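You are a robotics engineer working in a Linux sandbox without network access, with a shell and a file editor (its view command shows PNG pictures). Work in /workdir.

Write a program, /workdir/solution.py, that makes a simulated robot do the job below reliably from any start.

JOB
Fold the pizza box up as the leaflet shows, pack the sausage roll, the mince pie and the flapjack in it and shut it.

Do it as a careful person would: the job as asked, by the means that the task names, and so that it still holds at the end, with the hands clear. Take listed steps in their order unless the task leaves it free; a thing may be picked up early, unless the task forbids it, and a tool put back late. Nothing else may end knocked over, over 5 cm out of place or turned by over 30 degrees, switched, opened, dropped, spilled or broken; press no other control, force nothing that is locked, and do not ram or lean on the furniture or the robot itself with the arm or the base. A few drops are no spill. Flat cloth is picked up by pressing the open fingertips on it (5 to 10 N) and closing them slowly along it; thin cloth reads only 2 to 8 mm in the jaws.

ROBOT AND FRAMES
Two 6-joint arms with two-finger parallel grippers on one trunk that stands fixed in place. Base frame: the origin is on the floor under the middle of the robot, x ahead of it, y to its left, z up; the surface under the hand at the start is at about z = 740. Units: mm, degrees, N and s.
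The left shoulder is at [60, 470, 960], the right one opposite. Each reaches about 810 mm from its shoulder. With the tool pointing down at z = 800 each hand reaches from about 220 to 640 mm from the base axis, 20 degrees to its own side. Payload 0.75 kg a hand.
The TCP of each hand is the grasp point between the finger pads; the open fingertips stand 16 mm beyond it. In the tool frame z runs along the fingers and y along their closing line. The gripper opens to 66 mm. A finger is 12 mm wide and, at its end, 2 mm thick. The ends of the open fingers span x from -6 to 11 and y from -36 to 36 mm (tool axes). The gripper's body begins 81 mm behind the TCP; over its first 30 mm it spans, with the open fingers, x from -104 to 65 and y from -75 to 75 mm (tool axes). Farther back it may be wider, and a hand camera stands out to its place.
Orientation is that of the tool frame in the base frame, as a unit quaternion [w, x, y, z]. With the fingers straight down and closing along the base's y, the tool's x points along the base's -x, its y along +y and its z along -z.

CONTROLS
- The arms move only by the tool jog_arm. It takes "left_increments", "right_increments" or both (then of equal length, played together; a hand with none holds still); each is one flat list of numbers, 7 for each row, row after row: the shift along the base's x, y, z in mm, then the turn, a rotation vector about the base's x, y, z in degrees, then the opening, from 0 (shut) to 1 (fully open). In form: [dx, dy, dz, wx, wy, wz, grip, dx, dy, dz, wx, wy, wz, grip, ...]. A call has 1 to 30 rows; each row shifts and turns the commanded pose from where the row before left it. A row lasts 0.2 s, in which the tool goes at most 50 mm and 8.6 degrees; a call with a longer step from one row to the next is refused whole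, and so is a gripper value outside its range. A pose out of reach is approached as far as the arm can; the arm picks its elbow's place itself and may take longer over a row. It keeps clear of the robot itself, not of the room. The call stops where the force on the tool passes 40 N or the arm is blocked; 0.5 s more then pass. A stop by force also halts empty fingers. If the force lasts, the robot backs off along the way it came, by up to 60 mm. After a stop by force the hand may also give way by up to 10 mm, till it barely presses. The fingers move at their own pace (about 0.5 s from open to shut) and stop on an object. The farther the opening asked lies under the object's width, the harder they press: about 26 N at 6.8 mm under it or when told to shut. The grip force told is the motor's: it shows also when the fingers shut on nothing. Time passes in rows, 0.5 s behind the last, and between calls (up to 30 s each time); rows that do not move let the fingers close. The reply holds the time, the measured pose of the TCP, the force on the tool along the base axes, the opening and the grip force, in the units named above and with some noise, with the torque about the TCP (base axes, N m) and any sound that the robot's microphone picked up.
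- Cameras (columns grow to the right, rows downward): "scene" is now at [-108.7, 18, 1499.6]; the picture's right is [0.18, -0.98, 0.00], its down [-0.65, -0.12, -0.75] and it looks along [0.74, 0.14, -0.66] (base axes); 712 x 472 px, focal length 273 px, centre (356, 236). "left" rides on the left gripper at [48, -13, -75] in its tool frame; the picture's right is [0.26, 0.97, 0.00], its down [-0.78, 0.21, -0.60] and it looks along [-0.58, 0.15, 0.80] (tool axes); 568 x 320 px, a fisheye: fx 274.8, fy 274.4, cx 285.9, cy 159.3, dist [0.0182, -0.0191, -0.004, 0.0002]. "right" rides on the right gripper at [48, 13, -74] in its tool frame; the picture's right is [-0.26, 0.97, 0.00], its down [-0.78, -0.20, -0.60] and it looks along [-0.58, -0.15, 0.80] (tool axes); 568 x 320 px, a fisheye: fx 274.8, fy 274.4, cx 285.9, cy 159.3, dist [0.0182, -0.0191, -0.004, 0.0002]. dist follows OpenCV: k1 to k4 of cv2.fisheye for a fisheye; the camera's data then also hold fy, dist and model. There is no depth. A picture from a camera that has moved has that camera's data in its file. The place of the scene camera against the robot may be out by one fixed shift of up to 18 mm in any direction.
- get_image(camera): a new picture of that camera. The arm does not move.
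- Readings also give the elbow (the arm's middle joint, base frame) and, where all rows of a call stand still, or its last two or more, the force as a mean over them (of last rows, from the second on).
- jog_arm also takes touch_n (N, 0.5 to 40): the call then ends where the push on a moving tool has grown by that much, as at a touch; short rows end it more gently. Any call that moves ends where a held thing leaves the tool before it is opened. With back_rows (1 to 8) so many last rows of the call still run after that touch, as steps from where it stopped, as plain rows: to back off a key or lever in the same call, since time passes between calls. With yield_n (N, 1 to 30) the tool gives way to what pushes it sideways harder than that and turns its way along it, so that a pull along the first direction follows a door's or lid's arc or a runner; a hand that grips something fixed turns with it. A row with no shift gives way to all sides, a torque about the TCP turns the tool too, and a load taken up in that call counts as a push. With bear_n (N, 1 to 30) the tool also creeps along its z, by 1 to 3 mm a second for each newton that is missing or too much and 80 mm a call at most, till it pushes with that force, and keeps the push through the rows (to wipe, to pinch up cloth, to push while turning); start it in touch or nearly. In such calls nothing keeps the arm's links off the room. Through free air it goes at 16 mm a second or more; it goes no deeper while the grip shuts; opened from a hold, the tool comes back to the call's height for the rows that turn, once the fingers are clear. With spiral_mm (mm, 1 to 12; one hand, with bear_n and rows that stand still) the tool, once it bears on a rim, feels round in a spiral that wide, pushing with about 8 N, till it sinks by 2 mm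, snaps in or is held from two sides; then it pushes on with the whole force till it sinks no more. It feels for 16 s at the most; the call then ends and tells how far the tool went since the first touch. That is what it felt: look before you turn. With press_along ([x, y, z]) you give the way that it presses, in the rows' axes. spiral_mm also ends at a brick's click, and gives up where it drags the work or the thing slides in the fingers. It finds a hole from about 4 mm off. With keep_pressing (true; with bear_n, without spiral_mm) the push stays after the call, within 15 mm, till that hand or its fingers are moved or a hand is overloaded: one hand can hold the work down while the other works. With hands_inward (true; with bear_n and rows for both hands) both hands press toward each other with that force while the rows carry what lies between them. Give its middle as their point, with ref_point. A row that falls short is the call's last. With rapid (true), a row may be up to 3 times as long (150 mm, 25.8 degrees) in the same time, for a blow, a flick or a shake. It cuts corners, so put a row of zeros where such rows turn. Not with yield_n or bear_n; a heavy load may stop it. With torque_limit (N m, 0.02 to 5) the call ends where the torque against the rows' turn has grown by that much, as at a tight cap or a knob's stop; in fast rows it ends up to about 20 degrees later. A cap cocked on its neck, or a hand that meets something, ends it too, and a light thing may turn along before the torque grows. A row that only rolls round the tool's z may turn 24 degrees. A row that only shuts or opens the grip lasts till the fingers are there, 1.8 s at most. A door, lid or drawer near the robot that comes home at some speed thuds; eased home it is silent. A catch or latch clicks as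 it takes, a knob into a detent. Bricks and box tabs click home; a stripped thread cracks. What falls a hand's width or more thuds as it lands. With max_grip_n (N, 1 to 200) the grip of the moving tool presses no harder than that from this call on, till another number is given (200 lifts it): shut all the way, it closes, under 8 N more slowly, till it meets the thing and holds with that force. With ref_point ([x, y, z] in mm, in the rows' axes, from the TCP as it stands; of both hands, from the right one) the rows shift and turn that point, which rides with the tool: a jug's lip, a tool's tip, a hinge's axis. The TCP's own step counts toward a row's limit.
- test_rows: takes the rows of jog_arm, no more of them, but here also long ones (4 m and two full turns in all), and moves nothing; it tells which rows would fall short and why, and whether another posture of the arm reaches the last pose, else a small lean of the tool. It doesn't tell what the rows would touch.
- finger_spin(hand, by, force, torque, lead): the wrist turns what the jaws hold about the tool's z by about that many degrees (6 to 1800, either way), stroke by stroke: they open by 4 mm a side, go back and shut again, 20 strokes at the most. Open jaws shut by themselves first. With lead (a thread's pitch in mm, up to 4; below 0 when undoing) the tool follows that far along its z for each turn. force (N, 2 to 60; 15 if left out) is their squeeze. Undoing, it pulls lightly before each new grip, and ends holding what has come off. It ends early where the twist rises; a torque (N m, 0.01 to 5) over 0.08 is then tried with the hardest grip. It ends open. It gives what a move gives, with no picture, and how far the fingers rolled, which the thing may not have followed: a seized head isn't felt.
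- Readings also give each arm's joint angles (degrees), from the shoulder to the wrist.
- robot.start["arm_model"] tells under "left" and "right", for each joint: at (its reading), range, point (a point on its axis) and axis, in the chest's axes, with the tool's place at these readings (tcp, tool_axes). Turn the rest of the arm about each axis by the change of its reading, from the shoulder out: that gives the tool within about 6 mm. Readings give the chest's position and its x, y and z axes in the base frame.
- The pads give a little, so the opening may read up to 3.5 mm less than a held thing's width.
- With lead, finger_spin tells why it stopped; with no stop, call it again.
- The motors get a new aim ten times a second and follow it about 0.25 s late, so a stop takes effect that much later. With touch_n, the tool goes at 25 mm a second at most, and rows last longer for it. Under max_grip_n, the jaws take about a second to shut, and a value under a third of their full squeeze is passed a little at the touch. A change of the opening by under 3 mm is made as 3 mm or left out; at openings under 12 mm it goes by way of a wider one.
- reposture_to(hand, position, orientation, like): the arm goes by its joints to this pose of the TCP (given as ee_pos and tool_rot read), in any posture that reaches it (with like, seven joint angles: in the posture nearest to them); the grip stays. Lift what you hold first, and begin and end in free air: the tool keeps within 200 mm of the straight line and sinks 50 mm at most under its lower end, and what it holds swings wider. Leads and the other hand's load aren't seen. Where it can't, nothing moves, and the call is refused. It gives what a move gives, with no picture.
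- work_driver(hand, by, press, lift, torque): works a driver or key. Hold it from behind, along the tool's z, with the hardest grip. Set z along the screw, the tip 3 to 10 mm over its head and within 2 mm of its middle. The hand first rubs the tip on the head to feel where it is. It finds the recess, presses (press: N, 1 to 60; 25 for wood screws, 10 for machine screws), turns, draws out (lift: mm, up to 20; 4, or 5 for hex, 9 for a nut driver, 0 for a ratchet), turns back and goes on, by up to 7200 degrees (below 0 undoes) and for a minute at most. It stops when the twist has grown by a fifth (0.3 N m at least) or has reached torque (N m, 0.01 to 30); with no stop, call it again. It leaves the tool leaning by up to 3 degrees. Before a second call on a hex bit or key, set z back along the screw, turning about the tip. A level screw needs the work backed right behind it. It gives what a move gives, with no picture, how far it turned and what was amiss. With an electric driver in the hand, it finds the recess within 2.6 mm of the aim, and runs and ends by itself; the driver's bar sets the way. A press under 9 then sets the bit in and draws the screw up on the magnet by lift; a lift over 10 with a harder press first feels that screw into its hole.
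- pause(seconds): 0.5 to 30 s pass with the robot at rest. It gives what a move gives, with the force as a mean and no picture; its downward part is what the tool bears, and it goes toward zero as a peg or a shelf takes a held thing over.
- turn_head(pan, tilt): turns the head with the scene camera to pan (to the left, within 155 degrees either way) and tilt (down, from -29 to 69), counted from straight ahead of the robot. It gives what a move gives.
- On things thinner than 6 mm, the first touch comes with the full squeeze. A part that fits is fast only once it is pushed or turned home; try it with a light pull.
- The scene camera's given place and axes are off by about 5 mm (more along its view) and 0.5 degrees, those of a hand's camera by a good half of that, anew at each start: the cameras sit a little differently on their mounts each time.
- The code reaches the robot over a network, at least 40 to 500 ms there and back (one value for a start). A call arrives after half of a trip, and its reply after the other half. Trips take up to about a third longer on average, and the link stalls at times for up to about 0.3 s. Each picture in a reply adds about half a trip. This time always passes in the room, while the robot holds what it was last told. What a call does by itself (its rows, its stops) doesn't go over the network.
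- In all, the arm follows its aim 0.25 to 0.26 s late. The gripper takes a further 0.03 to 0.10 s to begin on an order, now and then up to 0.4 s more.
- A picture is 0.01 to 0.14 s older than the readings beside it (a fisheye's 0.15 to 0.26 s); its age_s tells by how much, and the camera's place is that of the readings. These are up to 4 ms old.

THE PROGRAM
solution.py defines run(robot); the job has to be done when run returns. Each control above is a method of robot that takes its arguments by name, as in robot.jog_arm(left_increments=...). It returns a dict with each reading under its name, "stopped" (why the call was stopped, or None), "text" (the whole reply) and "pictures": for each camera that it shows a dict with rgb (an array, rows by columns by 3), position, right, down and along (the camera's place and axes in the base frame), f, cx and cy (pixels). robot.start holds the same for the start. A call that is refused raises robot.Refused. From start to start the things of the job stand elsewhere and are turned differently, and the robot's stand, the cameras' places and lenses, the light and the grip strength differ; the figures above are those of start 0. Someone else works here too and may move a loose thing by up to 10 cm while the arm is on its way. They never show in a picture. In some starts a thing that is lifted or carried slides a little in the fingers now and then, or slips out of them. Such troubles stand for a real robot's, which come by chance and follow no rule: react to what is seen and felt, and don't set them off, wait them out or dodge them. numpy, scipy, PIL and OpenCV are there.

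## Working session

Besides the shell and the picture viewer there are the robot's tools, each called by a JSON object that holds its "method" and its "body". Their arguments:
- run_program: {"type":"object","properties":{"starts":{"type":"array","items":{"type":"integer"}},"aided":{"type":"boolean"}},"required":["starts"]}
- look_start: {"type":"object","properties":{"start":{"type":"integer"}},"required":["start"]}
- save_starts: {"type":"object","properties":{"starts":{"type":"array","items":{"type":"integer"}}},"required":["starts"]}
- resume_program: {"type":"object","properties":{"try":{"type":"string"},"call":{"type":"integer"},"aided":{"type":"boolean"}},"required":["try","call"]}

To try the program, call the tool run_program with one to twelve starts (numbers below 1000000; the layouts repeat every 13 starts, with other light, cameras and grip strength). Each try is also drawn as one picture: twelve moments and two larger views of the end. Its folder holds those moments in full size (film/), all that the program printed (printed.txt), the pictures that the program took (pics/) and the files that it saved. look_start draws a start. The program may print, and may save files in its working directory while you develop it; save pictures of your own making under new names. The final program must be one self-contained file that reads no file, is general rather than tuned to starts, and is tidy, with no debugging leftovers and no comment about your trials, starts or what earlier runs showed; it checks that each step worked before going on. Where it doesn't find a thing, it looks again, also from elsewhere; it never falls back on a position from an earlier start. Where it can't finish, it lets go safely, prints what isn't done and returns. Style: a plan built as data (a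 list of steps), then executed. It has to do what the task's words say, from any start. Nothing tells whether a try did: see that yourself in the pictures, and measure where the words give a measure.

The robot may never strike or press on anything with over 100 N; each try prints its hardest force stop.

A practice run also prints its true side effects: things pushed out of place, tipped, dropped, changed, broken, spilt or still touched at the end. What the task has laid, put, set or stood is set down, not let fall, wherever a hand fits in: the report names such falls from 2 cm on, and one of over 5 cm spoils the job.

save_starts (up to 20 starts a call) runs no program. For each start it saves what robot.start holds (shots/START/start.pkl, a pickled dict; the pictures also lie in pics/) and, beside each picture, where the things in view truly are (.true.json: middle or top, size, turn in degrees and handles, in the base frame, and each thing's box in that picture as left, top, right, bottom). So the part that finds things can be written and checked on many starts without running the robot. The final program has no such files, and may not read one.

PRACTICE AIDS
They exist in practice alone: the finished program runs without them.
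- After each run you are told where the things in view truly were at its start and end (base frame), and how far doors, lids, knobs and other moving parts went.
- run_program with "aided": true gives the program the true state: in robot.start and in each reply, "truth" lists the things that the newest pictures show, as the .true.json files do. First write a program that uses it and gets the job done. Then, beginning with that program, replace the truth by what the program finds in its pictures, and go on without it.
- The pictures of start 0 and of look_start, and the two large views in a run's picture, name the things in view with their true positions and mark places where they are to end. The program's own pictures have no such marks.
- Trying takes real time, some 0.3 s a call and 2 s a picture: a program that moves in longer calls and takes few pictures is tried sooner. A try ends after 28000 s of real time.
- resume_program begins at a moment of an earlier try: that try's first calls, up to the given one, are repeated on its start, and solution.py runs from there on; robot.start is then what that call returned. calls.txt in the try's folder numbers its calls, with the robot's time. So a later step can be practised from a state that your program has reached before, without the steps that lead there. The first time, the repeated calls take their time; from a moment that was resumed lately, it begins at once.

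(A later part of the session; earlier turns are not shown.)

```bash
cd /workdir && cat src/d_belief.py src/e_rig.py
```

```text
# ---------------------------------------------------------------- what is known

ARM_ERRORS = [3, 3, 3.5, 0.2, 0.2, 0.2, 0.9, 0.8, 0.8, 2.3, 2.3, 2.3]
DOUBTS = {"box": [100, 100, 90], **{name: [0.5] for name in CREASES},
          "scene": [10, 10, 12, 0.5, 0.5, 0.5], "left": ARM_ERRORS, "right": ARM_ERRORS}
OWNER = np.array([name for name, doubts in DOUBTS.items() for _ in doubts])
SLOT = {name: np.flatnonzero(OWNER == name) for name in DOUBTS}
BENDS = np.flatnonzero(np.isin(OWNER, CREASES))
ON_TABLE = np.isin(OWNER, [name for name in CREASES if PANELS[name].parent == "base"])


class Belief:
    """Mean and covariance of the box's place (x, y, turn), its creases, each camera's mount and each joint's zero."""

    def __init__(self):
        self.state = np.zeros(len(OWNER))
        self.covariance = np.diag(np.concatenate(list(DOUBTS.values())) ** 2)

    def __getitem__(self, name):
        values = self.state[SLOT[name]]
        return values[0] if name in CREASES else values

    def doubt(self, name):
        return np.sqrt(self.covariance.diagonal()[SLOT[name]].max())

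    def expect(self, name, value, doubt):
        slot = SLOT[name]
        self.state[slot] = value
        self.covariance[slot] = self.covariance[:, slot] = 0
        self.covariance[slot, slot] = np.square(doubt)

    def loosen(self, name, doubt):
        self.covariance[SLOT[name], SLOT[name]] += np.square(doubt)

    def box_frame(self, state=None):
        x, y, turn = (self.state if state is None else state)[SLOT["box"]]
        return vec(x, y, TABLE), rot(Z, turn)

    def aim(self, picture, state=None):
        """Put a picture's camera where it truly was; returns its mount's axes and its joints' points and axes."""
        error = (self.state if state is None else state)[SLOT[picture.camera]]
        p, R, points, axes = ZERO, np.eye(3), np.zeros((0, 3)), np.zeros((0, 3))
        if picture.camera in HANDS:
            p, R, points, axes = chain(picture.camera, picture.joints + error[6:])
        picture.position = p + R @ (picture.mount[0] + error[:3])
        picture.axes = R @ from_rotvec(error[3:6]) @ picture.mount[1]
        return R, points, axes

    def predict(self, picture, state):
        """Where the model's edges lie in a picture: pixels, normals, and how the state moves them along these."""
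        mount, joint_points, joint_axes = self.aim(picture, state)
        origin, R = self.box_frame(state)
        angles = dict(zip(CREASES, state[BENDS]))
        panels, points, along = visible_edges(angles, R.T @ (picture.position - origin))
        points, along = origin + points @ R.T, along @ R.T
        pixels, normals, slope = picture.project_edges(points, along)

        def turning(pivots, axes):
            return np.radians(np.cross(points, slope) @ axes.T - slope @ np.cross(axes, pivots).T)

        places = fold_up(angles)
        pivots = np.array([places[name][0] @ PANELS[name].pivot + places[name][1] for name in CREASES])
        axes = np.array([places[name][0] @ PANELS[name].axis for name in CREASES])
        J = np.zeros((len(points), len(state)))
        J[:, SLOT["box"]] = np.c_[slope[:, :2], turning(origin, Z[None])]
        J[:, BENDS] = turning(origin + pivots @ R.T, axes @ R.T) * CARRIES[panels]
        J[:, SLOT[picture.camera]] = -np.c_[slope @ mount, turning(picture.position, mount.T),
                                            turning(joint_points, joint_axes)]
        return pixels, normals, J

    def update(self, pictures, guesses):
        """Take the best fit to the pictures, if it is a good one.

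        `guesses` gives, by name, values to start from (the likeliest first) and their doubt.
        They are run through all together, then one name at a time. A wall that dips into the table is a shadow.
        """
        def fit(chosen):
            trial = deepcopy(self)
            for name, index in chosen.items():
                trial.expect(name, guesses[name][0][index], guesses[name][1])
            result = fit_edges(pictures, self.predict, trial.state, trial.covariance)
            result.score -= np.maximum(0, -2 - result.state[ON_TABLE]).sum()
            return result

        counts = {name: len(values) for name, (values, _) in guesses.items()}
        changes = [{name: int(k * count) for name, count in counts.items()} for k in np.arange(0, 1, 0.125)]
        changes += [{name: index} for name, count in counts.items() for index in range(count)]
        best, chosen, tried = None, {}, []
        for change in changes:
            trial = {**chosen, **change}
            if trial not in tried:
                tried.append(trial)
                other = fit(trial)
                if best is None or other.score > best.score + 0.5:
                    best, chosen = other, trial
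        good = best.count > 100 and best.share > 0.62 and best.worst > 0.45
        if good:
            self.state, self.covariance = best.state, best.covariance
        return good

    def search(self, picture):
        """The likeliest places on the table for the box as it is now folded."""
        spots = np.mgrid[260:600:7, -330:200:7, TABLE:TABLE + 1].reshape(3, -1).T

        def outline(turn):
            R = rot(Z, turn)
            _, points, along = visible_edges(dict(zip(CREASES, self.state[BENDS])),
                                             R.T @ (picture.position - spots.mean(0)))
            pick = np.linspace(0, len(points) - 1, 90).astype(int)
            return points[pick] @ R.T, along[pick] @ R.T

        return best_places(spots, *picture.search(outline, spots, range(-180, 180, 4), 2.0), 4, 15)
# ---------------------------------------------------------------- moving and looking

OPEN = 66
SAG = vec(0, 0.17, 0.16, 0, 0, 0)
FRICTION, LOAD_FRICTION = vec(0.17, 0, 0, 0.17, 0.2, 0.15), vec(0, 0.12, 0.12, 0, 0, 0)
GIVE = vec(0.7, 0.19, 0.2, 0.7, 0.6, 0.7)


class Trouble(Exception):
    """A move or a look went wrong."""


@dataclass
class To:
    """A waypoint: the middle between the fingertips, the tool's axes, the opening and the push on what is touched.

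    What is left out stays as it was. The way there takes at least `rows` rows.
    """
    tip: np.ndarray = None
    R: np.ndarray = None
    width: float = None
    push: np.ndarray = None
    rows: int = 1


def wait(rows=2):
    return To(rows=rows)


class Arm:
    """Turns true fingertip poses into commands, allowing for the joints' zero errors, sag, friction and give."""

    def __init__(self, hand, belief, reply):
        self.hand, self.belief = hand, belief
        self.width = reply[hand + "_width"]
        self.restart(reply)

    def restart(self, reply):
        self.commanded, self.joints, self.way = read_pose(reply, self.hand), read_joints(reply, self.hand), np.zeros(6)
        self.tip, self.R = self.measured(reply)
        self.push = ZERO

    def measured(self, reply):
        p, R = forward(self.hand, read_joints(reply, self.hand) + self.belief[self.hand][6:])
        return p + FINGERTIP * R[:, 2], R

    def solve(self, tip, R):
        """The joint readings at which the fingertips truly are at this pose, or None."""
        q = inverse(self.hand, tip - FINGERTIP * R[:, 2], R)
        q = None if q is None else q - self.belief[self.hand][6:]
        return q if q is not None and (LOWEST < q).all() and (q < HIGHEST).all() else None

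    def command(self, tip, R, push):
        """The joint angles to ask for. Near the end of its reach the tool leans away from the shoulder."""
        axis = unit(np.cross(R[:, 2], tip - SHOULDER[self.hand]))
        solutions = (self.solve(tip, rot(axis, lean) @ R) for lean in range(25))
        q = next((q for q in solutions if q is not None), None)
        if q is None:
            raise Trouble(f"out of the {self.hand} arm's reach")
        turning = np.abs(q - self.joints) > 0.08
        self.way = np.where(turning, np.sign(q - self.joints), self.way)
        self.joints = np.where(turning, q, self.joints)
        self.tip, self.R, self.push = tip, R, push
        _, _, points, axes = chain(self.hand, q)
        weight = gravity(self.hand, q)
        lag = SAG * weight - self.way * (FRICTION + LOAD_FRICTION * np.abs(weight))
        return q - lag + GIVE * (np.cross(axes, tip - points) @ push) / 1000

    def rows(self, path, origin, axes, step):
        """Split waypoints, given in the frame (origin, axes), into rows of (tip, R, push, width) in the base frame."""
        rows = [(self.tip, self.R, self.push, self.width)]
        for to in path if isinstance(path, list) else [path]:
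            tip, R, push, width = rows[-1]
            shift = ZERO if to.tip is None else origin + axes @ to.tip - tip
            turn = ZERO if to.R is None else rotvec(axes @ to.R @ R.T)
            more = ZERO if to.push is None else axes @ to.push - push
            wider = 0 if to.width is None else to.width - width
            length = np.linalg.norm(shift) + 3 * np.linalg.norm(more)
            count = int(np.ceil(max(to.rows, length / step, np.linalg.norm(turn) / 6)))
            rows += [(tip + k * shift, from_rotvec(k * turn) @ R, push + k * more, width + k * wider)
                     for k in np.arange(1, count + 1) / count]
        return rows[1:]

    def increment(self, tip, R, push, width):
        p, R = forward(self.hand, self.command(tip, R, push))
        shift, turn = p - self.commanded[0], rotvec(R @ self.commanded[1].T)
        shift, turn = unit(shift) * min(np.linalg.norm(shift), 49), unit(turn) * min(np.linalg.norm(turn), 8.5)
        self.commanded, self.width = (self.commanded[0] + shift, from_rotvec(turn) @ self.commanded[1]), width
        return [float(value) for value in (*shift, *turn, np.clip(width / OPEN, 0, 1))]


class Rig:
    """The robot, moved in the box's frame, and the belief that its pictures keep up to date."""

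    def __init__(self, robot):
        self.robot, self.reply, self.belief = robot, robot.start, Belief()
        self.arms = {hand: Arm(hand, self.belief, self.reply) for hand in HANDS}
        self.board, self.clicks, self.packed = None, 0, set()

    def call(self, control, **arguments):
        try:
            reply = getattr(self.robot, control)(**arguments)
        except self.robot.Refused as refusal:
            raise Trouble(str(refusal)) from refusal
        if "left_ee_pos" in reply:
            self.reply = reply
        self.clicks += str(reply.get("heard")).count("click")
        return reply

    def width(self, hand):
        return self.reply[hand + "_width"]

    def pose(self, hand):
        origin, axes = self.belief.box_frame()
        tip, R = self.arms[hand].measured(self.reply)
        return axes.T @ (tip - origin), axes.T @ R

    def local(self, tip, R):
        """A pose of the base frame in the box's frame."""
        origin, axes = self.belief.box_frame()
        return axes.T @ (tip - origin), axes.T @ R

    def posture(self, hand, to):
        origin, axes = self.belief.box_frame()
        return self.arms[hand].solve(origin + axes @ to.tip, axes @ to.R)

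    def reaches(self, hand, to):
        return self.posture(hand, to) is not None

    def wrist_bend(self, hand, to):
        """A wrist that is nearly straight cannot steer the tool."""
        return self.posture(hand, to)[4] if self.reaches(hand, to) else 0

    def within_reach(self, hand, view):
        """A view, drawn toward the hand's shoulder as far as it takes to reach it."""
        way = unit((self.local(SHOULDER[hand], np.eye(3))[0] - view.tip) * (1, 1, 0))
        views = (To(view.tip + distance * way, view.R, view.width) for distance in range(0, 240, 15))
        return next((nearer for nearer in views if self.reaches(hand, nearer)), view)

    def move(self, step=30, grip=None, carrying=False, **paths):
        """Play the hands' waypoints together. `grip` limits the squeeze from this move on.

        Card that springs off a finger stops the arm like a lost load; unless `carrying`, the move then goes on.
        """
        rows = {hand: self.arms[hand].rows(path, *self.belief.box_frame(), step) for hand, path in paths.items()}
        count, done = max(map(len, rows.values())), 0
        options = {} if grip is None else {"max_grip_n": grip}
        while done < count:
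            batch = range(done, min(count, done + 30))
            increments = {f"{hand}_increments": [value for i in batch
                                                 for value in self.arms[hand].increment(*own[min(i, len(own) - 1)])]
                          for hand, own in rows.items()}
            reply = self.call("jog_arm", **increments, **options)
            stop, done = reply["stopped"] or "", batch.stop
            if "left the tool" in stop and not carrying:
                done = batch.start + int(re.search(r"row (\d+)", stop)[1]) - 1
                for hand in rows:
                    self.arms[hand].commanded = read_pose(reply, hand)
            elif stop or "out of reach" in reply["text"]:
                raise Trouble(stop or "a pose is out of reach")

    def travel(self, hand, to):
        """Go through free air by the joints."""
        arm, (origin, axes) = self.arms[hand], self.belief.box_frame()
        q = arm.command(origin + axes @ to.tip, axes @ to.R, ZERO)
        arm.commanded = p, R = forward(hand, q)
        x, y, z, w = Rotation.from_matrix(R).as_quat().tolist()
        reply = self.call("reposture_to", hand=hand, position=p.tolist(), orientation=[w, x, y, z],
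                          like=np.insert(q, 2, 0).tolist())
        if reply["stopped"]:
            raise Trouble(reply["stopped"])
        if to.width not in (None, arm.width):
            self.move(**{hand: To(width=to.width, rows=2)})

    def land(self, hand, tip, R, width, force):
        """Come down on a spot from above and press on it."""
        self.travel(hand, To(tip + 80 * Z, R, width))
        self.move(**{hand: [To(tip + 30 * Z), To(tip + 8 * Z, rows=2), To(tip, rows=2), To(push=-force * Z, rows=2)]})

    def lift(self, hand, height=100):
        """Stop pressing and draw the fingers up and back."""
        tip, R = self.local(self.arms[hand].tip, self.arms[hand].R)
        self.move(**{hand: [To(push=ZERO, rows=2), To(tip + height * Z - 30 * R[:, 2])]})

    def hold(self, seconds):
        """Let time pass: a crease that is held bent keeps more of its bend."""
        while seconds > 0:
            self.call("pause", seconds=min(seconds, 30))
            seconds -= 30

    def picture(self, camera, card_only=True):
        picture = Picture(camera, self.call("get_image", camera=camera)["pictures"][camera], self.reply, card_only)
        self.belief.aim(picture)
        return picture

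    def pictures(self, views):
        """Take the hands to those of their views that they reach, and pictures from there."""
        views = {hand: self.within_reach(hand, view) for hand, view in views.items()}
        hands = [hand for hand, view in views.items() if self.reaches(hand, view)]
        for hand in hands:
            self.travel(hand, views[hand])
        self.hold(0.6)
        return [self.picture(camera) for camera in hands]

    def look(self, views, bent=None):
        """Measure the box anew. `bent` gives the angle that each crease just worked on may have reached."""
        belief = self.belief
        belief.loosen("box", vec(6, 6, 2))
        for name in CREASES:
            belief.loosen(name, 3 if abs(belief[name]) > 3 else 0.6)
        guesses = {name: (np.linspace(most, belief[name], 1 + int((abs(most - belief[name]) + 12) / 20)), 8)
                   for name, most in (bent or {}).items()}
        for _ in range(3):
            pictures = [*self.pictures(views), self.picture("scene")]
            if belief.update(pictures, guesses):
                return
            self.locate(pictures[-1], guesses)
        raise Trouble("the box is not seen")

    def locate(self, scene, guesses):
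        """Find the box anywhere on the table."""
        self.belief.aim(scene)
        places = [self.belief["box"], *self.belief.search(scene)]
        return self.belief.update([scene], {"box": (places, vec(12, 12, 4)), **guesses})
```

```bash
cd /workdir && cat src/f_tray.py src/g_lid.py
```

```text
# ---------------------------------------------------------------- finding and placing the blank

SIDES = {"near": -1, "far": 1}
OVER_TRAY = {"left": To(vec(0, 190, 160), tool(-90, 10), OPEN), "right": To(vec(0, -160, 160), tool(90, 10), OPEN)}
OVER_NEAR = {hand: To(to.tip - 70 * X, to.R, OPEN) for hand, to in OVER_TRAY.items()}


def swing(out, angle):
    """Direction and inner normal of a panel that lay flat toward `out` and is raised by `angle`."""
    c, s = cs(angle)
    return out * c + Z * s, Z * c - out * s


def finger(spot, R, toward, width=OPEN, push=ZERO, rows=1):
    """The waypoint that puts the finger on the side `toward` at `spot`."""
    return To(spot - np.sign(R[:, 1] @ toward) * width / 2 * R[:, 1], R, width, push, rows)


def corner(R):
    """How far the lower corner of a leaning fingertip lies under its middle."""
    return 6 * abs(R[2, 0]) * Z


def park(rig, hand):
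    rig.travel(hand, To(*rig.local(vec(250, -440 * MIRROR[hand], 950), tool(0)), OPEN))


def find_blank(rig):
    for hand in HANDS:
        park(rig, hand)
    for pan, tilt in ((0, 54), (-20, 50), (20, 58)):
        rig.call("turn_head", pan=pan, tilt=tilt)
        rig.hold(0.6)
        if rig.locate(rig.picture("scene"), {}):
            return


def calibrate(rig):
    """Look at the flat blank from many postures, which tells each joint's zero and each camera's mount."""
    pictures, middle = [], rig.belief.box_frame()[0] - 30 * Y
    for across, along, height, heading, lean, roll in ((-60, 170, 180, 0, 0, 0), (-110, 260, 120, 30, 15, 0),
                                                       (-40, 220, 130, 0, 10, 25), (-60, 160, 70, 10, 5, -10),
                                                       (-50, 200, 110, 90, 15, -10), (50, 270, 110, 90, 25, 15)):
        poses = {hand: (middle + vec(across, -s * along, height), tool(s * heading, lean, s * roll))
                 for hand, s in MIRROR.items()}
        pictures += rig.pictures({hand: To(*rig.local(*pose), OPEN) for hand, pose in poses.items()})
    for hand in HANDS:
        rig.belief.expect(hand, 0, ARM_ERRORS)
        rig.belief.update([picture for picture in pictures if picture.camera == hand], {})


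def offset(rig, spot):
    """How far the box is from a spot: shift in its own frame, and turn."""
    x, y, turn = spot - rig.belief["box"]
    return rig.belief.box_frame()[1].T @ vec(x, y, 0), wrap(turn)


def is_at(rig, spot):
    shift, turn = offset(rig, spot)
    return np.linalg.norm(shift) < 9 and abs(turn) < 3


def slid(rig, spot, tip, R, count=10):
    """Waypoints for a hand at (tip, R) that take the box along to a spot."""
    shift, turn = offset(rig, spot)
    return [To(k * shift + rot(Z, k * turn) @ tip, rot(Z, k * turn) @ R) for k in np.arange(1, count + 1) / count]


def drag_blank(rig, spot):
    """Slide the flat blank over the table, one hand on the base and one on the lid, where they get at them."""
    (origin, axes), turn = rig.belief.box_frame(), rig.belief["box"][2]
    holds = {"left": [(vec(x, y, 5), tool(-76 - turn, lean))
                      for x, y, lean in ((0, 15, 18), (0, 15, 33), (0, 65, 38), (-50, 70, 38))],
             "right": [(vec(x, y, 5), tool(60 - turn, 12)) for x, y in ((0, -255), (45, -160))]}
    paths = {}
    for hand, options in holds.items():
        tip, R = next((hold for hold in options if (origin + axes @ hold[0])[0] > 280 and rig.reaches(hand, To(*hold))),
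                      options[-1])
        rig.land(hand, tip, R, 20, 12)
        path = slid(rig, spot, tip, R)
        paths[hand] = [To(push=7 * unit(path[-1].tip - tip) - 12 * Z, rows=2), *path, wait()]
    rig.move(step=50, **paths)
    rig.belief.expect("box", spot, vec(6, 6, 3))
    for hand in HANDS:
        rig.lift(hand)


# ---------------------------------------------------------------- leaflet 2 to 5: sides, front ears, front wall

FRONT_GRIP, FRONT_AXES = vec(0, 85.5, 14), tool(0, 10)


def press_base(rig, hand, x, y):
    rig.land(hand, vec(x, y, 6), tool(-80, 40) if hand == "left" else tool(80, 35), 20, 20)


def prise_side(rig):
    """Squeeze the near side's edge toward a finger on the base until its crease buckles, and roll it up."""
    level = tool(90, 10)
    middle = vec(-98.4, -45, 2.5) + corner(level)

    def inner_share():
        force, torque = vec(*rig.reply["right_force"]), vec(*rig.reply["right_ft_torque"])
        axes = rig.belief.box_frame()[1]
        torque = torque - np.cross(FINGERTIP / 1000 * axes @ level[:, 2], force)
        return -torque @ axes[:, 1] / (OPEN / 2000 * max(force[2], 10))

    roll = -4.5
    rig.land("right", middle, rot(Y, roll) @ level, OPEN, 22)
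    while inner_share() < 0.6 and roll < 1:
        roll += 0.7
        rig.move(right=To(R=rot(Y, roll) @ level))
    R = rot(Y, roll) @ level
    rig.move(right=[To(middle + 3 * X, width=40, push=-24 * Z), wait(4)], grip=16)
    pivot, half = middle + OPEN / 2 * X, rig.width("right") / 2
    rig.move(right=[To(pivot - half * rot(Y, a) @ X, rot(Y, a) @ R) for a in range(5, 36, 5)])
    rig.move(right=[To(push=-8 * Z, rows=2), To(pivot - OPEN / 2 * rot(Y, 35) @ X, width=OPEN, rows=4),
                    To(push=ZERO, rows=2), To(middle + vec(-10, 0, 60), R)], grip=200)
    rig.belief.loosen("box", vec(10, 4, 0))


def tip_over(rig, hinge, out, pin, angle):
    """Pin a flat panel down beside its crease and tip the rest of the box up by the near side."""
    grip, R, axis = vec(-82, -45, 20), tool(90, 15 + 15 * out[1]), np.cross(out, Z)
    hinge = hinge + CARD / 2 * Z
    rig.travel("right", To(grip + 70 * Z, R, 44))
    rig.move(right=To(grip, rows=3))
    rig.land("left", pin, tool(-70, 30), 4, 22)
    rig.move(right=[To(width=0), wait(3)])

    def tipped(a, pull):
        turn = rot(axis, -a)
        return To(hinge + turn @ (grip - hinge), turn @ R, push=pull * turn @ Z)

    rig.move(right=[tipped(a, min(3, a / 5)) for a in range(5, angle + 1, 5)]
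             + [tipped(a, 0) for a in range(angle - 5, -1, -5)] + [To(width=44), wait(), To(grip + 80 * Z)])
    rig.lift("left")


def tip_far_side(rig):
    tip_over(rig, 81.4 * X, X, vec(81, 55, 5), 50)


def tip_front(rig):
    tip_over(rig, 86.6 * Y, Y, vec(0, 84, 5), 40)


def fold_side(rig, side):
    """Slip a finger under a side's raised edge, bend it far past upright and hold it there."""
    s, name = SIDES[side], side + " side"
    out, start = s * X, max(rig.belief[name] - 10, 17)
    hinge, R = vec(81.4 * s, -45, 0), tool(90, 20 + 5 * s, 18 * s)
    if rig.wrist_bend("right", To(hinge + 10 * Z, R)) < 8:
        hinge, R = hinge - 23 * Y, tool(90, 1, 18 * s)

    def flat(radius, height):
        return finger(hinge + radius * out + height * Z + corner(R), R, out, rows=2)

    def arc(angle, force=0.0, radius=None):
        along, inward = swing(out, angle)
        radius = radius or np.interp(angle, (17, 45), (38, 30))
        return finger(hinge + 1.5 * Z + radius * along - 2 * inward, R, out, push=force * inward)

    def play(angles, forces, left=(), right=()):
        rig.move(right=[*map(arc, angles, forces), *right],
                 left=[*(To(push=0.8 * f * cs(a)[1] * out - 20 * Z) for a, f in zip(angles, forces)), *left])

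    press_base(rig, "left", -20 * s, 55)
    rig.travel("right", To(flat(54, 70).tip, R, OPEN))
    rig.move(right=[flat(54, 20), flat(54, 4), flat(54, 3), flat(45, 3), flat(38, 5)])
    up, down = np.linspace(start, 151, 20), np.arange(130, 50, -10)
    play(up, np.interp(up, (10, 45), (0, 8)))
    rig.move(right=To(rig.pose("right")[0], push=6 * swing(out, 140)[1]))
    rig.hold(60)
    play(down, np.interp(down, (87, 150), (0, 7)), right=[arc(55, radius=40), arc(75, radius=110)])
    rig.lift("left")


def fold_ear(rig, side, end, sweep):
    """Sweep an ear inward, far past square, with one finger and hold it there."""
    s, e = SIDES[side], 1 if end == "front" else -1
    hand, other = HANDS[::e]
    R, inward, out = tool(-90 * e, 25 + 7 * s, -12 * s * e), -s * X, e * Y
    hinge, radius = vec(82.5 * s, 83.2 * e, 0), 40 + 2 * e

    def at(across, along, height=10, push=ZERO, rows=1):
        return finger(hinge + across * inward + along * out + height * Z, R, -inward, 40, push, rows)

    def arc(angle, force=0):
        c, sn = cs(angle)
        behind = 2 + 5 * abs(sn)
        return at(radius * sn - behind * c, radius * c + behind * sn, push=force * (c * inward - sn * out))

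    if end == "front":
        press_base(rig, other, 0, -45)
    else:
        rig.land(other, vec(-35 * s, 25, 5), tool(-90, 12), 44, 22)
    start = min(0, rig.belief[f"{side} {end} ear"]) - 30
    rig.travel(hand, To(arc(start).tip + vec(0, 10 * e, 65), R, 40))
    rig.move(**{hand: [wait(), arc(start), wait(1), *(arc(a, 2) for a in np.linspace(start + 20, 110, 13)),
                       arc(sweep, 3)]}, step=20)
    rig.hold(30)
    path = [*map(arc, range(110, 69, -10)), at(35, 45), at(35, 55, 62)]
    if end == "front":
        path += [at(-25, -25, 62), at(-25, -25, 30), at(-8, -25, 30), at(2, -25, 30, 1.5 * inward), wait(),
                 at(-15, -25, 30), at(-15, -25, 70)]
    rig.move(**{hand: path}, step=20)
    rig.lift(other, 80)


def raise_front(rig):
    """Slip a finger under the front wall's raised end and bend it upright."""
    R, hinge = tool(0, 10, -18), vec(0, 86.6, 1.5)

    def arc(angle, radius=80, force=0.0):
        along, inward = swing(Y, angle)
        return finger(hinge + radius * along - 2 * inward, R, Y, push=force * inward)

    press_base(rig, "right", 0, -30)
    rig.travel("left", To(arc(0, 110).tip + 70 * Z, R, OPEN))
    rig.move(left=[arc(4, 110), wait(), arc(6, 84), *(arc(a, force=min(3, a / 15)) for a in range(10, 96, 5))])
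    rig.move(left=[*map(arc, (80, 65, 50, 40)), arc(40, 110), arc(60, 135)])
    rig.lift("right")


def rolling(front, rolled, roll=-25, width=50, force=0.0, clear=0):
    """The inner finger on the outside of the inner wall, which is `rolled` over from the line of the front wall."""
    crease = vec(0, 86.6, 1.5) + 45.1 * swing(Y, front)[0] + 6.6 * swing(Y, front + 0.6 * rolled)[0]
    along, inward = swing(Y, front + rolled)
    spot = crease + (28 * along - 2.5 * inward if front + rolled >= 96 else 43 * along + vec(0, 5, -15))
    return finger(spot - clear * inward, tool(0, 10, roll), -Y, width, force * inward)


def roll_level(rig, upright, leaning):
    """Push the front wall to `upright`, then roll the inner wall over the ears while the front goes to `leaning`."""
    front, rolled = rig.belief["front"], rig.belief["top"] + rig.belief["inner"]
    first = rolling(front, min(rolled, 60), clear=20)
    press_base(rig, "right", 0, -30)
    rig.travel("left", To(first.tip + 50 * Z, first.R, first.width))
    rig.move(left=[first, *(rolling(a, min(rolled, 60), force=2.5) for a in np.linspace(front, upright, 9)),
                   *(rolling(np.interp(a, (40, 90), (upright, leaning)), a, -25, 50 - a / 22, min(7, 3 + a / 8))
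                     for a in np.arange(min(rolled, 60), 95, 9))])


def crease_inner(rig):
    """Break the wall top's creases in. Stiff ones push the front wall past upright and the ears out of place."""
    roll_level(rig, 87, 84)
    rig.move(left=[*(rolling(45 + 39 * k, 35 + 55 * k) for k in np.linspace(0.9, 0, 6)), rolling(45, 35, clear=30)])
    rig.lift("left", 40)
    rig.lift("right")


def lock_front(rig):
    """Roll the inner wall down behind the ears, squeeze the walls together and stroke the tabs into their slots."""
    roll_level(rig, 87, 80)
    rig.move(left=[rolling(80, 105, -20, 46, 7), rolling(81, 117, -12, 44, 7), rolling(83, 128, -5, 40, 7),
                   To(rolling(86, 135, 0, 36).tip, FRONT_AXES, 36, -8 * Z),
                   To(vec(0, 77, 12), width=26, push=-5 * Z, rows=3)])
    rig.clicks = 0
    for _ in range(4):
        rig.move(left=[To(vec(0, 84, 11), width=0, push=-5 * Z, rows=4), wait(4)], grip=200)
        rig.move(left=[To(vec(0, 85, 11), rows=2), To(vec(0, 85, 7), push=-24 * Z, rows=6), wait()], grip=16)
        if rig.clicks >= 2:
            break
        rig.move(left=[To(width=14, push=ZERO, rows=2), To(vec(0, 82, 11), rows=3)])
    rig.move(left=[To(push=ZERO), To(width=44), wait(), To(vec(0, 85, 110))], grip=200)
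    rig.lift("right")
# ---------------------------------------------------------------- leaflet 6 to 8: back wall, wings, flap
# The lid's `slope` is the sum of the back wall's and the lid's creases: 0 lying flat, 180 shut.

OVER_LID = {"left": To(vec(0, 170, 170), tool(-90, 25), OPEN), "right": To(vec(-90, -290, 230), tool(50, 20), OPEN)}


def lid_now(rig):
    return rig.belief["back"], rig.belief["back"] + rig.belief["lid"]


def on_lid(back, slope, distance):
    """The point on the lid's middle line at a distance from its hinge."""
    return vec(0, -86.6, CARD / 2) + 45.1 * swing(-Y, back)[0] + distance * swing(-Y, slope)[0]


def drawn_back(to, distance):
    return To(to.tip - distance * to.R[:, 2], to.R, to.width, to.push)


def grip_front(rig):
    rig.travel("left", To(FRONT_GRIP + 80 * Z, FRONT_AXES, 40))
    rig.move(left=[To(FRONT_GRIP), To(width=0), wait(), To(push=-12 * Z, rows=2)], grip=200)
    if not 5 < rig.width("left") < 12:
        raise Trouble("the front wall is not in the fingers")


def free_front(rig):
    rig.move(left=[To(push=ZERO), To(width=40), wait(), To(FRONT_GRIP + 90 * Z)])


def slide_tray(rig, spot):
    """Slide the tray over the table by its front wall."""
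    rig.travel("right", To(*rig.local(vec(330, -420, 1000), tool(50, 20)), OPEN))
    grip_front(rig)
    rig.move(left=[To(push=ZERO), *slid(rig, spot, FRONT_GRIP, FRONT_AXES), wait()])
    rig.belief.expect("box", spot, vec(5, 5, 3))
    free_front(rig)


def raise_back(rig):
    """Tip the tray so that a finger gets under the lid's end, stand the lid up on the back wall and hold it there."""
    R, edge = tool(0, 10, 25), vec(0, 88, 0)

    def behind(back, bend, distance=177, force=0):
        inward = swing(-Y, back + bend)[1]
        return finger(on_lid(back, back + bend, distance) - 2 * inward, R, -Y, push=force * inward)

    def tipped(angle, force):
        return To(edge + rot(X, -angle) @ (FRONT_GRIP - edge), rot(X, -angle) @ FRONT_AXES, push=-force * Z, rows=3)

    start = max(8, lid_now(rig)[1] - 8)
    rig.travel("right", To(behind(start, 0, 235).tip + 100 * Z, R, OPEN))
    grip_front(rig)
    rig.move(left=tipped(12 if start < 15 else 0, 3))
    rig.move(right=[behind(start - 1, 0, 230), wait(), behind(start, 0, 173)])
    rig.move(left=[tipped(0, 3), To(push=-15 * Z)])
    rig.move(right=[*(behind(0.9 * a, 0.1 * a, 175, 1) for a in np.arange(start + 5, 97, 5)),
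                    behind(87, 20, force=1), behind(88, 27, force=1)])
    rig.hold(30)
    rig.move(right=[*(behind(40 + 48 * k, 10 + 17 * k) for k in np.linspace(0.9, 0, 8)),
                    behind(45, 0, 240), behind(50, 0, 255)])
    free_front(rig)


def wing_grip(s, back, slope, bend, width, slant=12, distance=120, push=ZERO):
    """Fingers that come down along the lid and hold a wing, bent by `bend`, by its faces."""
    along, inward = swing(-Y, slope)
    c, sn = cs(bend)
    wing, normal = s * c * X + sn * inward, c * inward - s * sn * X
    R = frame(-cs(slant)[0] * along - cs(slant)[1] * wing, normal, wing)
    return To(on_lid(back, slope, distance) + 77 * s * X + 21 * wing, R, width, push)


def pinch(rig, hand, name):
    rig.move(**{hand: [To(width=0), wait()]})
    if rig.width(hand) < 0.8:
        raise Trouble(f"the fingers missed the {name}")


def fold_wing(rig, side):
    name, (back, slope) = side + " wing", lid_now(rig)

    def grip(bend, width=0):
        return wing_grip(SIDES[side], back, slope, bend, width)

    rig.travel("right", drawn_back(grip(60, OPEN), 120))
    grip_front(rig)
    rig.move(right=[drawn_back(grip(40, OPEN), 70), wait(), grip(40, OPEN)])
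    pinch(rig, "right", name)
    rig.move(right=[*map(grip, np.linspace(50, 115, 8)), wait(3), *map(grip, (100, 85, 60)), To(width=40), wait(),
                    drawn_back(grip(60, 40), 120)])
    free_front(rig)


def fold_flap(rig):
    back, slope = lid_now(rig)

    def grip(bend, width=0, lower=0.0):
        spot = on_lid(back - 0.6 * lower, slope - lower, 162.3) + 14 * swing(-Y, slope - lower + bend)[0]
        return To(spot, tool(0, 5, 90 - slope + lower - bend), width)

    start = rig.belief["flap"]
    rig.travel("right", drawn_back(grip(start, OPEN), 90))
    grip_front(rig)
    rig.move(right=grip(start, OPEN))
    pinch(rig, "right", "flap")
    rig.move(right=[grip(a, 0, a / 115 * (slope - 35)) for a in np.linspace(start + 10, 115, 12)]
             + [grip(90, 0, slope - 40), grip(60, 0, -5), To(width=40), wait(), drawn_back(grip(60, 40), 70)])
    free_front(rig)


def crease_flap(rig):
    """Pinch the flap flat against the lid for a while, so that it stays bent past square and finds its way in."""
    rest_back, rest = lid_now(rig)

    def astride(slope, skew, width=OPEN, push=0.0, pull=0.0, bias=0.0):
        """One finger on the lid's outside, the other on the flap's, their closing line `skew` off the lid's normal."""
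        along, inward = swing(-Y, slope)
        back = np.interp(slope, (rest - 20, rest, 100), (rest_back - 18, rest_back, 87))
        closing = cs(skew)[1] * along + cs(skew)[0] * inward
        return To(on_lid(back, slope, 134) - 1.5 * inward + width / 2 * closing, tool(0, 5, 90 - slope + skew + bias),
                  width, push * inward + pull * along)

    def squeezed(bend):
        c, s = cs(bend)
        gap = vec(28 + 27 * c + 1.5 * s, 1.5 + 27 * s - 1.5 * c)
        slope, push, bias = (np.interp(bend, (100, 170), ends) for ends in ((100, 85), (1.2, 0.5), (0, 12)))
        return astride(slope, min(np.degrees(np.arctan2(*gap)), 90 - bend / 2), np.hypot(*gap), push,
                       np.interp(bend, (70, 120), (0, 1.5)), bias)

    low = rest - 8
    rig.travel("right", drawn_back(astride(low, low - 38), 80))
    grip_front(rig)
    rig.move(right=[astride(a, a - 38, push=1.5 * (a - low) / (100 - low)) for a in np.linspace(low, 100, 12)]
             + [wait(), *map(squeezed, range(55, 177, 5))])
    pinch(rig, "right", "flap")
    rig.hold(30)
    rig.move(right=[astride(85, np.interp(w, (10, OPEN), (0, 45)), w) for w in np.linspace(12, OPEN, 10)]
             + [astride(a, a - 40) for a in np.linspace(85, low, 6)] + [drawn_back(astride(low, low - 40), 80)])
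    free_front(rig)
```

```bash
cd /workdir && cat src/h_food.py src/i_shut.py src/y_plan.py
```

```text
# ---------------------------------------------------------------- the bakes and their board

@dataclass
class Solid:
    """`corners` span its shape, from the middle of its foot with x along it.

    A bake has its `spot` in the box, and is gripped with the fingers at a `lean`.
    """
    name: str
    corners: np.ndarray
    spot: np.ndarray = None
    lean: float = 0

    @property
    def size(self):
        return np.ptp(self.corners, axis=0)

    @property
    def round(self):
        return abs(self.size[0] - self.size[1]) < 5

    def outline(self, turn, eye):
        """Points on the outline that is seen from `eye`, and its direction there."""
        corners = self.corners @ rot(Z, turn).T
        rays, across = corners - eye, np.linalg.svd(eye[None])[2][1:]
        ring = corners[cv2.convexHull(np.float32(rays @ across.T / (rays @ eye)[:, None] * 1e5), returnPoints=False)[:, 0]]
        sides = np.roll(ring, -1, 0) - ring
        ends = np.cumsum(np.linalg.norm(sides, axis=1))
        way = (np.arange(48) + 0.5) / 48 * ends[-1]
        side = np.searchsorted(ends, way)
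        return ring[side] + sides[side] - (ends[side] - way)[:, None] * unit(sides[side]), unit(sides[side])

    def predict(self, picture, place):
        points, along = self.outline(place[3], picture.position - place[:3])
        pixels, normals, slope = picture.project_edges(place[:3] + points, along)
        return pixels, normals, np.c_[slope, np.radians(np.cross(points, slope) @ Z)]

    def fit(self, pictures, place, doubt, height_doubt=3):
        """Fit the place (x, y and z of the foot, turn)."""
        return fit_edges(pictures, self.predict, place, np.diag(vec(doubt, doubt, height_doubt, doubt) ** 2))


CIRCLE = np.transpose(cs(np.arange(0, 360, 10)))
ARCH = [(19 * c, 5 + (17 if s > 0 else 5) * s) for c, s in np.sign(CIRCLE) * np.abs(CIRCLE) ** 0.8]
BAKES = [Solid("sausage roll", vec(*((x, y, z) for x in (-38.5, 38.5) for y, z in ARCH)), vec(32, -29, CARD), 20),
         Solid("mince pie", vec(*((r * c, r * s, z) for r, z in ((20, 0), (27.5, 20)) for c, s in CIRCLE)),
              vec(0, 39, CARD), 10),
         Solid("flapjack", vec(*product((-34.5, 34.5), (-17.5, 17.5), (0, 17.5))), vec(-32, -30, CARD), 20)]
BOARD = Solid("board", vec(*product((-80, 80), (-130, 130), (0, 8))))
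SOFT_GRIP = 4


def sightings(rig, solid, camera, middle, extent, count):
    """A new picture, and the places (x, y, z, turn) around `middle` where it most likely shows a solid."""
    rig.hold(0.6)
    picture, grain = rig.picture(camera, card_only=False), 4 + solid.size.max() // 80
    spots = middle + np.mgrid[-extent:extent:grain, -extent:extent:grain, :1].reshape(3, -1).T
    spots = spots[spots[:, 0] > 200]
    eye = picture.position - spots.mean(0)
    scores, turns = picture.search(lambda turn: solid.outline(turn, eye), spots,
                                   [0] if solid.round else range(0, 180, 6),
                                   0.7 * grain * picture.data["f"] / np.linalg.norm(eye))
    return picture, [vec(x, y, middle[2], turn) for x, y, turn in best_places(spots, scores, turns, count, 45)]


def find_board(rig):
    park(rig, "left")
    for pan, tilt in ((0, 54), (20, 54), (10, 45)):
        rig.call("turn_head", pan=pan, tilt=tilt)
        scene, places = sightings(rig, BOARD, "scene", vec(380, 220, TABLE), 300, 3)
        best = max((BOARD.fit([scene], place, 8, 1) for place in places), key=lambda fit: fit.score)
        if best.share > 0.68:
            rig.board = best.state
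            return


def clearance(rig, spot):
    """How near the board the box would lie at a spot, folded as it is now."""
    edges = visible_edges(dict(zip(CREASES, rig.belief.state[BENDS])), 1000 * Z)[1]
    points = (edges @ rot(Z, spot[2]).T + vec(*spot[:2], 0) - rig.board[:3]) @ rot(Z, rig.board[3])
    return (np.abs(points) - BOARD.size / 2)[:, :2].max(1).min()


# ---------------------------------------------------------------- packing

def over(rig, bake, place, height):
    """The left hand's open fingers astride a bake. Higher up they keep back, so that the camera sees all of it."""
    toward = np.degrees(np.arctan2(*(place[:3] - SHOULDER["left"])[1::-1]))
    heading = toward if bake.round else toward + wrap(place[3] - toward, 180)
    back = max(0, 0.8 * height - 22) * rot(Z, heading) @ X
    return To(*rig.local(place[:3] + height * Z - back, tool(heading, bake.lean)), OPEN)


def inspect(rig, bake, place, doubt, scene=(), rivals=()):
    """Where the left hand's camera sees this bake near a place; None if it doesn't, or a rival fits better."""
    rig.hold(0.6)
    pictures = [rig.picture("left", card_only=False), *scene]
    own, *others = (kind.fit(pictures, place, doubt) for kind in (bake, *rivals))
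    return own.state if own.share > 0.63 and all(own.score >= other.score for other in others) else None


def find_bake(rig, bake):
    """Search from the head, failing that from the hand, and check the likeliest places from close above."""
    board, box = rig.board[:3] + 6 * Z, rig.belief.box_frame()[0] + CARD * Z
    for middle in (None, board, box, (board + box) / 2):
        if middle is None:
            park(rig, "left")
            scene, places = sightings(rig, bake, "scene", board, 260, 5)
        else:
            rig.travel("left", rig.within_reach("left", To(*rig.local(middle + vec(-110, 60, 160), tool(-30, 10)), OPEN)))
            places = sightings(rig, bake, "left", middle, 150, 3)[1]
        for place in places:
            view = over(rig, bake, place, 100)
            if rig.reaches("left", view):
                rig.travel("left", view)
                place = inspect(rig, bake, place, 8, [scene] if middle is None else [], BAKES)
                if place is not None:
                    return place
    raise Trouble(f"the {bake.name} is not seen")


def note_if_packed(rig, bake, place):
    """Count a bake as packed if it lies on the base, near its place and clear of where the lid's wings and flap go."""
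    if place is not None:
        foot, R = rig.local(place[:3], rot(Z, place[3]))
        if np.abs(foot + bake.corners @ R.T)[:, :2].max() < 73 and np.linalg.norm(foot - bake.spot) < 14:
            rig.packed.add(bake.name)
    return bake.name in rig.packed


def holds(rig, bake):
    return abs(rig.width("left") + 3 - bake.size[1]) < 7


def carry(rig, bake, goal):
    """Take the held bake to a goal, keeping low except over the box, and set it down."""
    tip, R = rig.pose("left")

    def on_way(share, rows=1):
        xy = (tip + share * (goal.tip - tip))[:2]
        return To(vec(*xy, np.interp(np.abs(xy).max(), (145, 170), (64, 46))),
                  from_rotvec(share * rotvec(goal.R @ R.T)) @ R, rows=rows)

    rig.move(left=[on_way(0, 4), *map(on_way, np.linspace(0.05, 1, 20)), wait()], step=20, carrying=True)
    if not holds(rig, bake):
        raise Trouble(f"the {bake.name} has slipped")
    rig.move(left=[To(goal.tip + 15 * Z, rows=4), wait(), To(goal.tip, rows=3), wait()], step=20, carrying=True)
    rig.move(left=[To(width=min(OPEN, rig.width("left") + 10)), wait(3), To(goal.tip + 60 * Z, rows=4)])


def pack(rig, bake):
    """Take a bake softly and set it down in its place; if something is in the way, put it back."""
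    place = find_bake(rig, bake)
    if note_if_packed(rig, bake, place):
        return
    rig.move(left=[over(rig, bake, place, 48), wait()])
    place = inspect(rig, bake, place, 4)
    if place is None:
        raise Trouble(f"the {bake.name} has moved")
    grasp = over(rig, bake, place, 6)
    rig.move(left=[To(grasp.tip + 42 * Z, grasp.R, min(OPEN, bake.size[1] + 20), rows=2), wait(),
                   To(grasp.tip, rows=5), wait()])
    rig.move(left=[To(width=0), wait(6)], grip=SOFT_GRIP)
    if not holds(rig, bake):
        raise Trouble(f"the fingers missed the {bake.name}")
    try:
        carry(rig, bake, To(bake.spot + 5 * Z, tool(-90, bake.lean)))
    except Trouble:
        if holds(rig, bake):
            rig.arms["left"].restart(rig.reply)
            carry(rig, bake, grasp)
        raise
    rig.move(left=To(bake.spot + vec(0, 58, 100), width=OPEN, rows=4), grip=200)
    origin, axes = rig.belief.box_frame()
    note_if_packed(rig, bake, inspect(rig, bake, vec(*origin + axes @ bake.spot, rig.belief["box"][2] + 90), 6))
# ---------------------------------------------------------------- leaflet 9: shutting

OVER_SHUT = {"left": To(vec(-20, 190, 150), tool(-80, 20), OPEN), "right": To(vec(-90, -170, 190), tool(50, 15), OPEN)}


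def tuck_wings(rig):
    """Lower the lid while the left hand holds the near wing in and the right presses on the far one and the lid."""
    rest_back, rest = lid_now(rig)

    def back(slope):
        return np.interp(slope, (rest, 108), (rest_back, 90))

    def spring(slope):
        """The force that holds the lid down."""
        return np.interp(slope, (55, 95, 180), (0, 1.5, 7.8)) * swing(-Y, slope)[1]

    def far(slope, bend, push=ZERO, clear=0, lift=0):
        along, inward = swing(-Y, slope)
        (c, s), (cr, sr) = cs(bend), cs(24)
        ck, sk = cs(np.interp(slope, (30, 110, 160), (82, 30, -20)))
        R = frame(ck * (cr * inward - sr * X) - sk * along, cr * X + sr * inward, -along)
        spot = on_lid(back(slope), slope, 118) + (77 + 24 * c / s) * X + (24 - lift) * inward
        return finger(spot + (1.5 + clear) * (s * X - c * inward), R, X, push=push)

    def near(slope, bend, width=0, push=ZERO):
        return wing_grip(-1, back(slope), slope, bend, width, 32, 122, push)

    upright, start = max(86, rest), far(rest, 57, clear=8, lift=35)
    rig.travel("right", To(start.tip + 110 * swing(-Y, rest)[0], start.R, OPEN))
    rig.travel("left", drawn_back(near(upright, 57, 44), 110))
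    rig.move(right=[start, wait(), *(far(a, 57, 0.6 * spring(a), 4) for a in np.linspace(rest, upright, 6)), wait()])
    rig.move(left=[drawn_back(near(upright, 57, 44), 50), wait(), near(upright, 57, 44), wait()])
    pinch(rig, "left", "near wing")
    left, right = [], []
    for slope in np.arange(upright + 2, 145, 2):
        bend = np.interp(slope, (upright, 124, 134, 144), (57, 100, 100, 92))
        squeeze = 0.12 * (bend - 57) * X
        rearward = -np.interp(slope, (86, 95, 120, 150), (0, 2.5, 2.5, 0)) * swing(-Y, slope)[0]
        left.append(near(slope, bend, 0, 0.3 * spring(slope) + rearward + squeeze))
        right.append(far(slope, bend, 0.7 * spring(slope) - squeeze))
    rig.move(left=left, right=right)
    away = drawn_back(near(144, 90, 7), 45)
    rig.move(left=[near(144, 90, 7), wait(), away, To(away.tip + vec(-20, 50, 10))],
             right=[far(144, 100, spring(144), 8), wait(3)])
    rig.move(right=[*(far(a, 100, 0.8 * spring(a), 8) for a in (147, 150, 153, 156, 156)),
                    far(156, 100, 0.5 * spring(156), 10, -2), To(far(156, 100, clear=25).tip + 45 * Z, push=ZERO)])


def press_lid(rig):
    """Press the lid home; its flap slides in behind the front wall."""
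    R, slope = tool(-90, 20), lid_now(rig)[1]

    def on_top(slope, force):
        inward = swing(-Y, slope)[1]
        return To(on_lid(90, slope, 135) - 3 * inward, R, 40, force * inward)

    rig.travel("left", To(on_top(slope - 15, 0).tip + 40 * Z, R, 40))
    rig.move(left=[on_top(slope - 15, 0), wait(), *(on_top(a, 5) for a in np.arange(slope - 10, 170, 4)),
                   *(on_top(a, 9) for a in (171, 174, 177, 180)), wait(4)])
    rig.lift("left")
# ---------------------------------------------------------------- the plan

@dataclass
class Step:
    """`act(rig, *args)` is done with the box at one of `spots` (x, y, turn); the outcome is seen from `views`.

    `bends` gives, for each crease that the step works on, the least angle that will do and the usual one.
    `check` tells whatever else has to hold.
    """
    name: str
    act: callable
    args: tuple = ()
    spots: list = ()
    views: dict = None
    bends: dict = field(default_factory=dict)
    check: callable = lambda rig: True
    tries: int = 4

    def done(self, rig):
        return self.check(rig) and all(not least or rig.belief[name] >= least for name, (least, _) in self.bends.items())


def packed(bake):
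    return lambda rig: bake.name in rig.packed


def upright(side):
    return {f"{side} side": (74, 84), f"{side} front ear": (0, -30), f"{side} back ear": (0, -30)}


def known(doubt, *names):
    return lambda rig: max(map(rig.belief.doubt, names)) < doubt


PRISE_SPOTS = [(388, -58, 0), (380, -177, 10)]
SIDE_SPOTS = {"near": [(400, -55, 0), (392, -175, 10)], "far": [(380, -55, 0), (390, -175, 10)]}
FRONT_SPOTS = [(380, -55, 0), (371, -55, 0)]
LID_SPOTS = [(385, 27, 0), (372, 27, 0)]
SHUT_SPOTS = [(360, -25, -10)]
LOCKED = {"front": (83, 89), "top": (65, 81), "inner": (75, 98),
          **{f"{side} {part}": (0, 90) for side in SIDES for part in ("side", "front ear")}}
TUCKED = {"back": (80, 90), "lid": (55, 68), "near wing": (0, 87), "far wing": (0, 87)}

PLAN = [
    Step("find the blank", find_blank, check=known(20, "box"), tries=2),
    Step("calibrate the arms on it", calibrate, views=OVER_TRAY, check=known(0.7, *HANDS)),
    Step("find the board with the bakes", find_board, check=lambda rig: rig.board is not None, tries=2),
    Step("prise the near side up", prise_side, (), PRISE_SPOTS, OVER_NEAR, {"near side": (9, 15)}, tries=6),
    Step("fold the near side", fold_side, ("near",), SIDE_SPOTS["near"], OVER_TRAY, upright("near")),
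    Step("start the far side's crease", tip_far_side, (), SIDE_SPOTS["far"], OVER_TRAY, {"far side": (9, 13)}),
    Step("fold the far side", fold_side, ("far",), SIDE_SPOTS["far"], OVER_TRAY, upright("far")),
    *(Step(f"fold the {side} front ear in", fold_ear, (side, "front", sweep), FRONT_SPOTS, OVER_TRAY,
           {f"{side} front ear": (65, 82), f"{side} side": (0, 82)}) for side, sweep in (("near", 117), ("far", 133))),
    Step("start the front wall's crease", tip_front, (), FRONT_SPOTS, OVER_TRAY, {"front": (6, 10)}),
    Step("fold the front wall up", raise_front, (), FRONT_SPOTS, OVER_TRAY, {"front": (30, 45)}),
    Step("crease the wall top", crease_inner, (), FRONT_SPOTS, OVER_TRAY,
         {"front": (0, 48), "top": (0, 28), "inner": (0, 12)}, lambda rig: rig.belief["top"] + rig.belief["inner"] > 22),
    Step("roll the inner wall over the ears and lock it", lock_front, (), FRONT_SPOTS, OVER_TRAY, LOCKED),
    *(Step(f"fold the {side} back ear in", fold_ear, (side, "back", 130), LID_SPOTS, OVER_TRAY,
           {f"{side} back ear": (70, 90)}) for side in SIDES),
    Step("fold the back wall up", raise_back, (), LID_SPOTS, OVER_LID, {"back": (32, 44), "lid": (0, 13)}),
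    *(Step(f"fold the {side} wing in", fold_wing, (side,), LID_SPOTS, OVER_LID, {f"{side} wing": (48, 56)})
      for side in ("far", "near")),
    Step("fold the flap in", fold_flap, (), LID_SPOTS, OVER_LID, {"flap": (45, 57), "back": (0, 44)}),
    Step("crease the flap past square", crease_flap, (), LID_SPOTS, OVER_LID, {"flap": (95, 104), "back": (0, 44)}),
    *(Step(f"pack the {bake.name}", pack, (bake,), LID_SPOTS, OVER_LID, check=packed(bake)) for bake in BAKES),
    Step("lower the lid with its wings inside", tuck_wings, (), SHUT_SPOTS, OVER_LID, TUCKED),
    Step("press the lid shut", press_lid, (), (), OVER_SHUT, {"lid": (0, 90)},
         lambda rig: lid_now(rig)[1] > 175),
]


def let_go(rig):
    """Open the fingers and take both hands straight up."""
    for hand, arm in rig.arms.items():
        tip, R = rig.pose(hand)
        arm.restart(rig.reply)
        try:
            rig.move(**{hand: [To(width=min(OPEN, rig.width(hand) + 20), rows=3), wait(),
                               To(tip + max(20, 130 - tip[2]) * Z)]}, grip=200)
        except Trouble as trouble:
            print(f"The {hand} hand did not get clear: {trouble}")


def bring(rig, spots):
    """Slide the box to the first of the spots that is clear of the board, turning it by 22 degrees at a time."""
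    spot = max(spots, key=lambda spot: min(10, clearance(rig, spot)), default=None)
    for _ in range(7):
        if spot is None or is_at(rig, spot):
            return
        way = vec(*(spot - rig.belief["box"])[:2], offset(rig, spot)[1])
        stage = rig.belief["box"] + way * 22 / max(22, abs(way[2]))
        (slide_tray if rig.belief["inner"] > 70 else drag_blank)(rig, stage)
        rig.look(OVER_LID if rig.belief["back"] > 10 else OVER_TRAY)


def carry_out(rig, step):
    """Try a step until it is seen to be done."""
    def look():
        if step.views:
            rig.look(step.views, {name: usual for name, (_, usual) in step.bends.items()})

    for _ in range(step.tries):
        if step.done(rig):
            return True
        for part in (lambda: (bring(rig, step.spots), step.act(rig, *step.args)), look):
            try:
                part()
            except Trouble as trouble:
                print(f"{step.name}: {trouble}")
                let_go(rig)
    return step.done(rig)


def run(robot):
    rig = Rig(robot)
    for number, step in enumerate(PLAN):
        if not carry_out(rig, step):
            let_go(rig)
            print("Not done:", "; ".join(step.name for step in PLAN[number:]))
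            return
    print("Done: the box is folded, packed and shut.")
```

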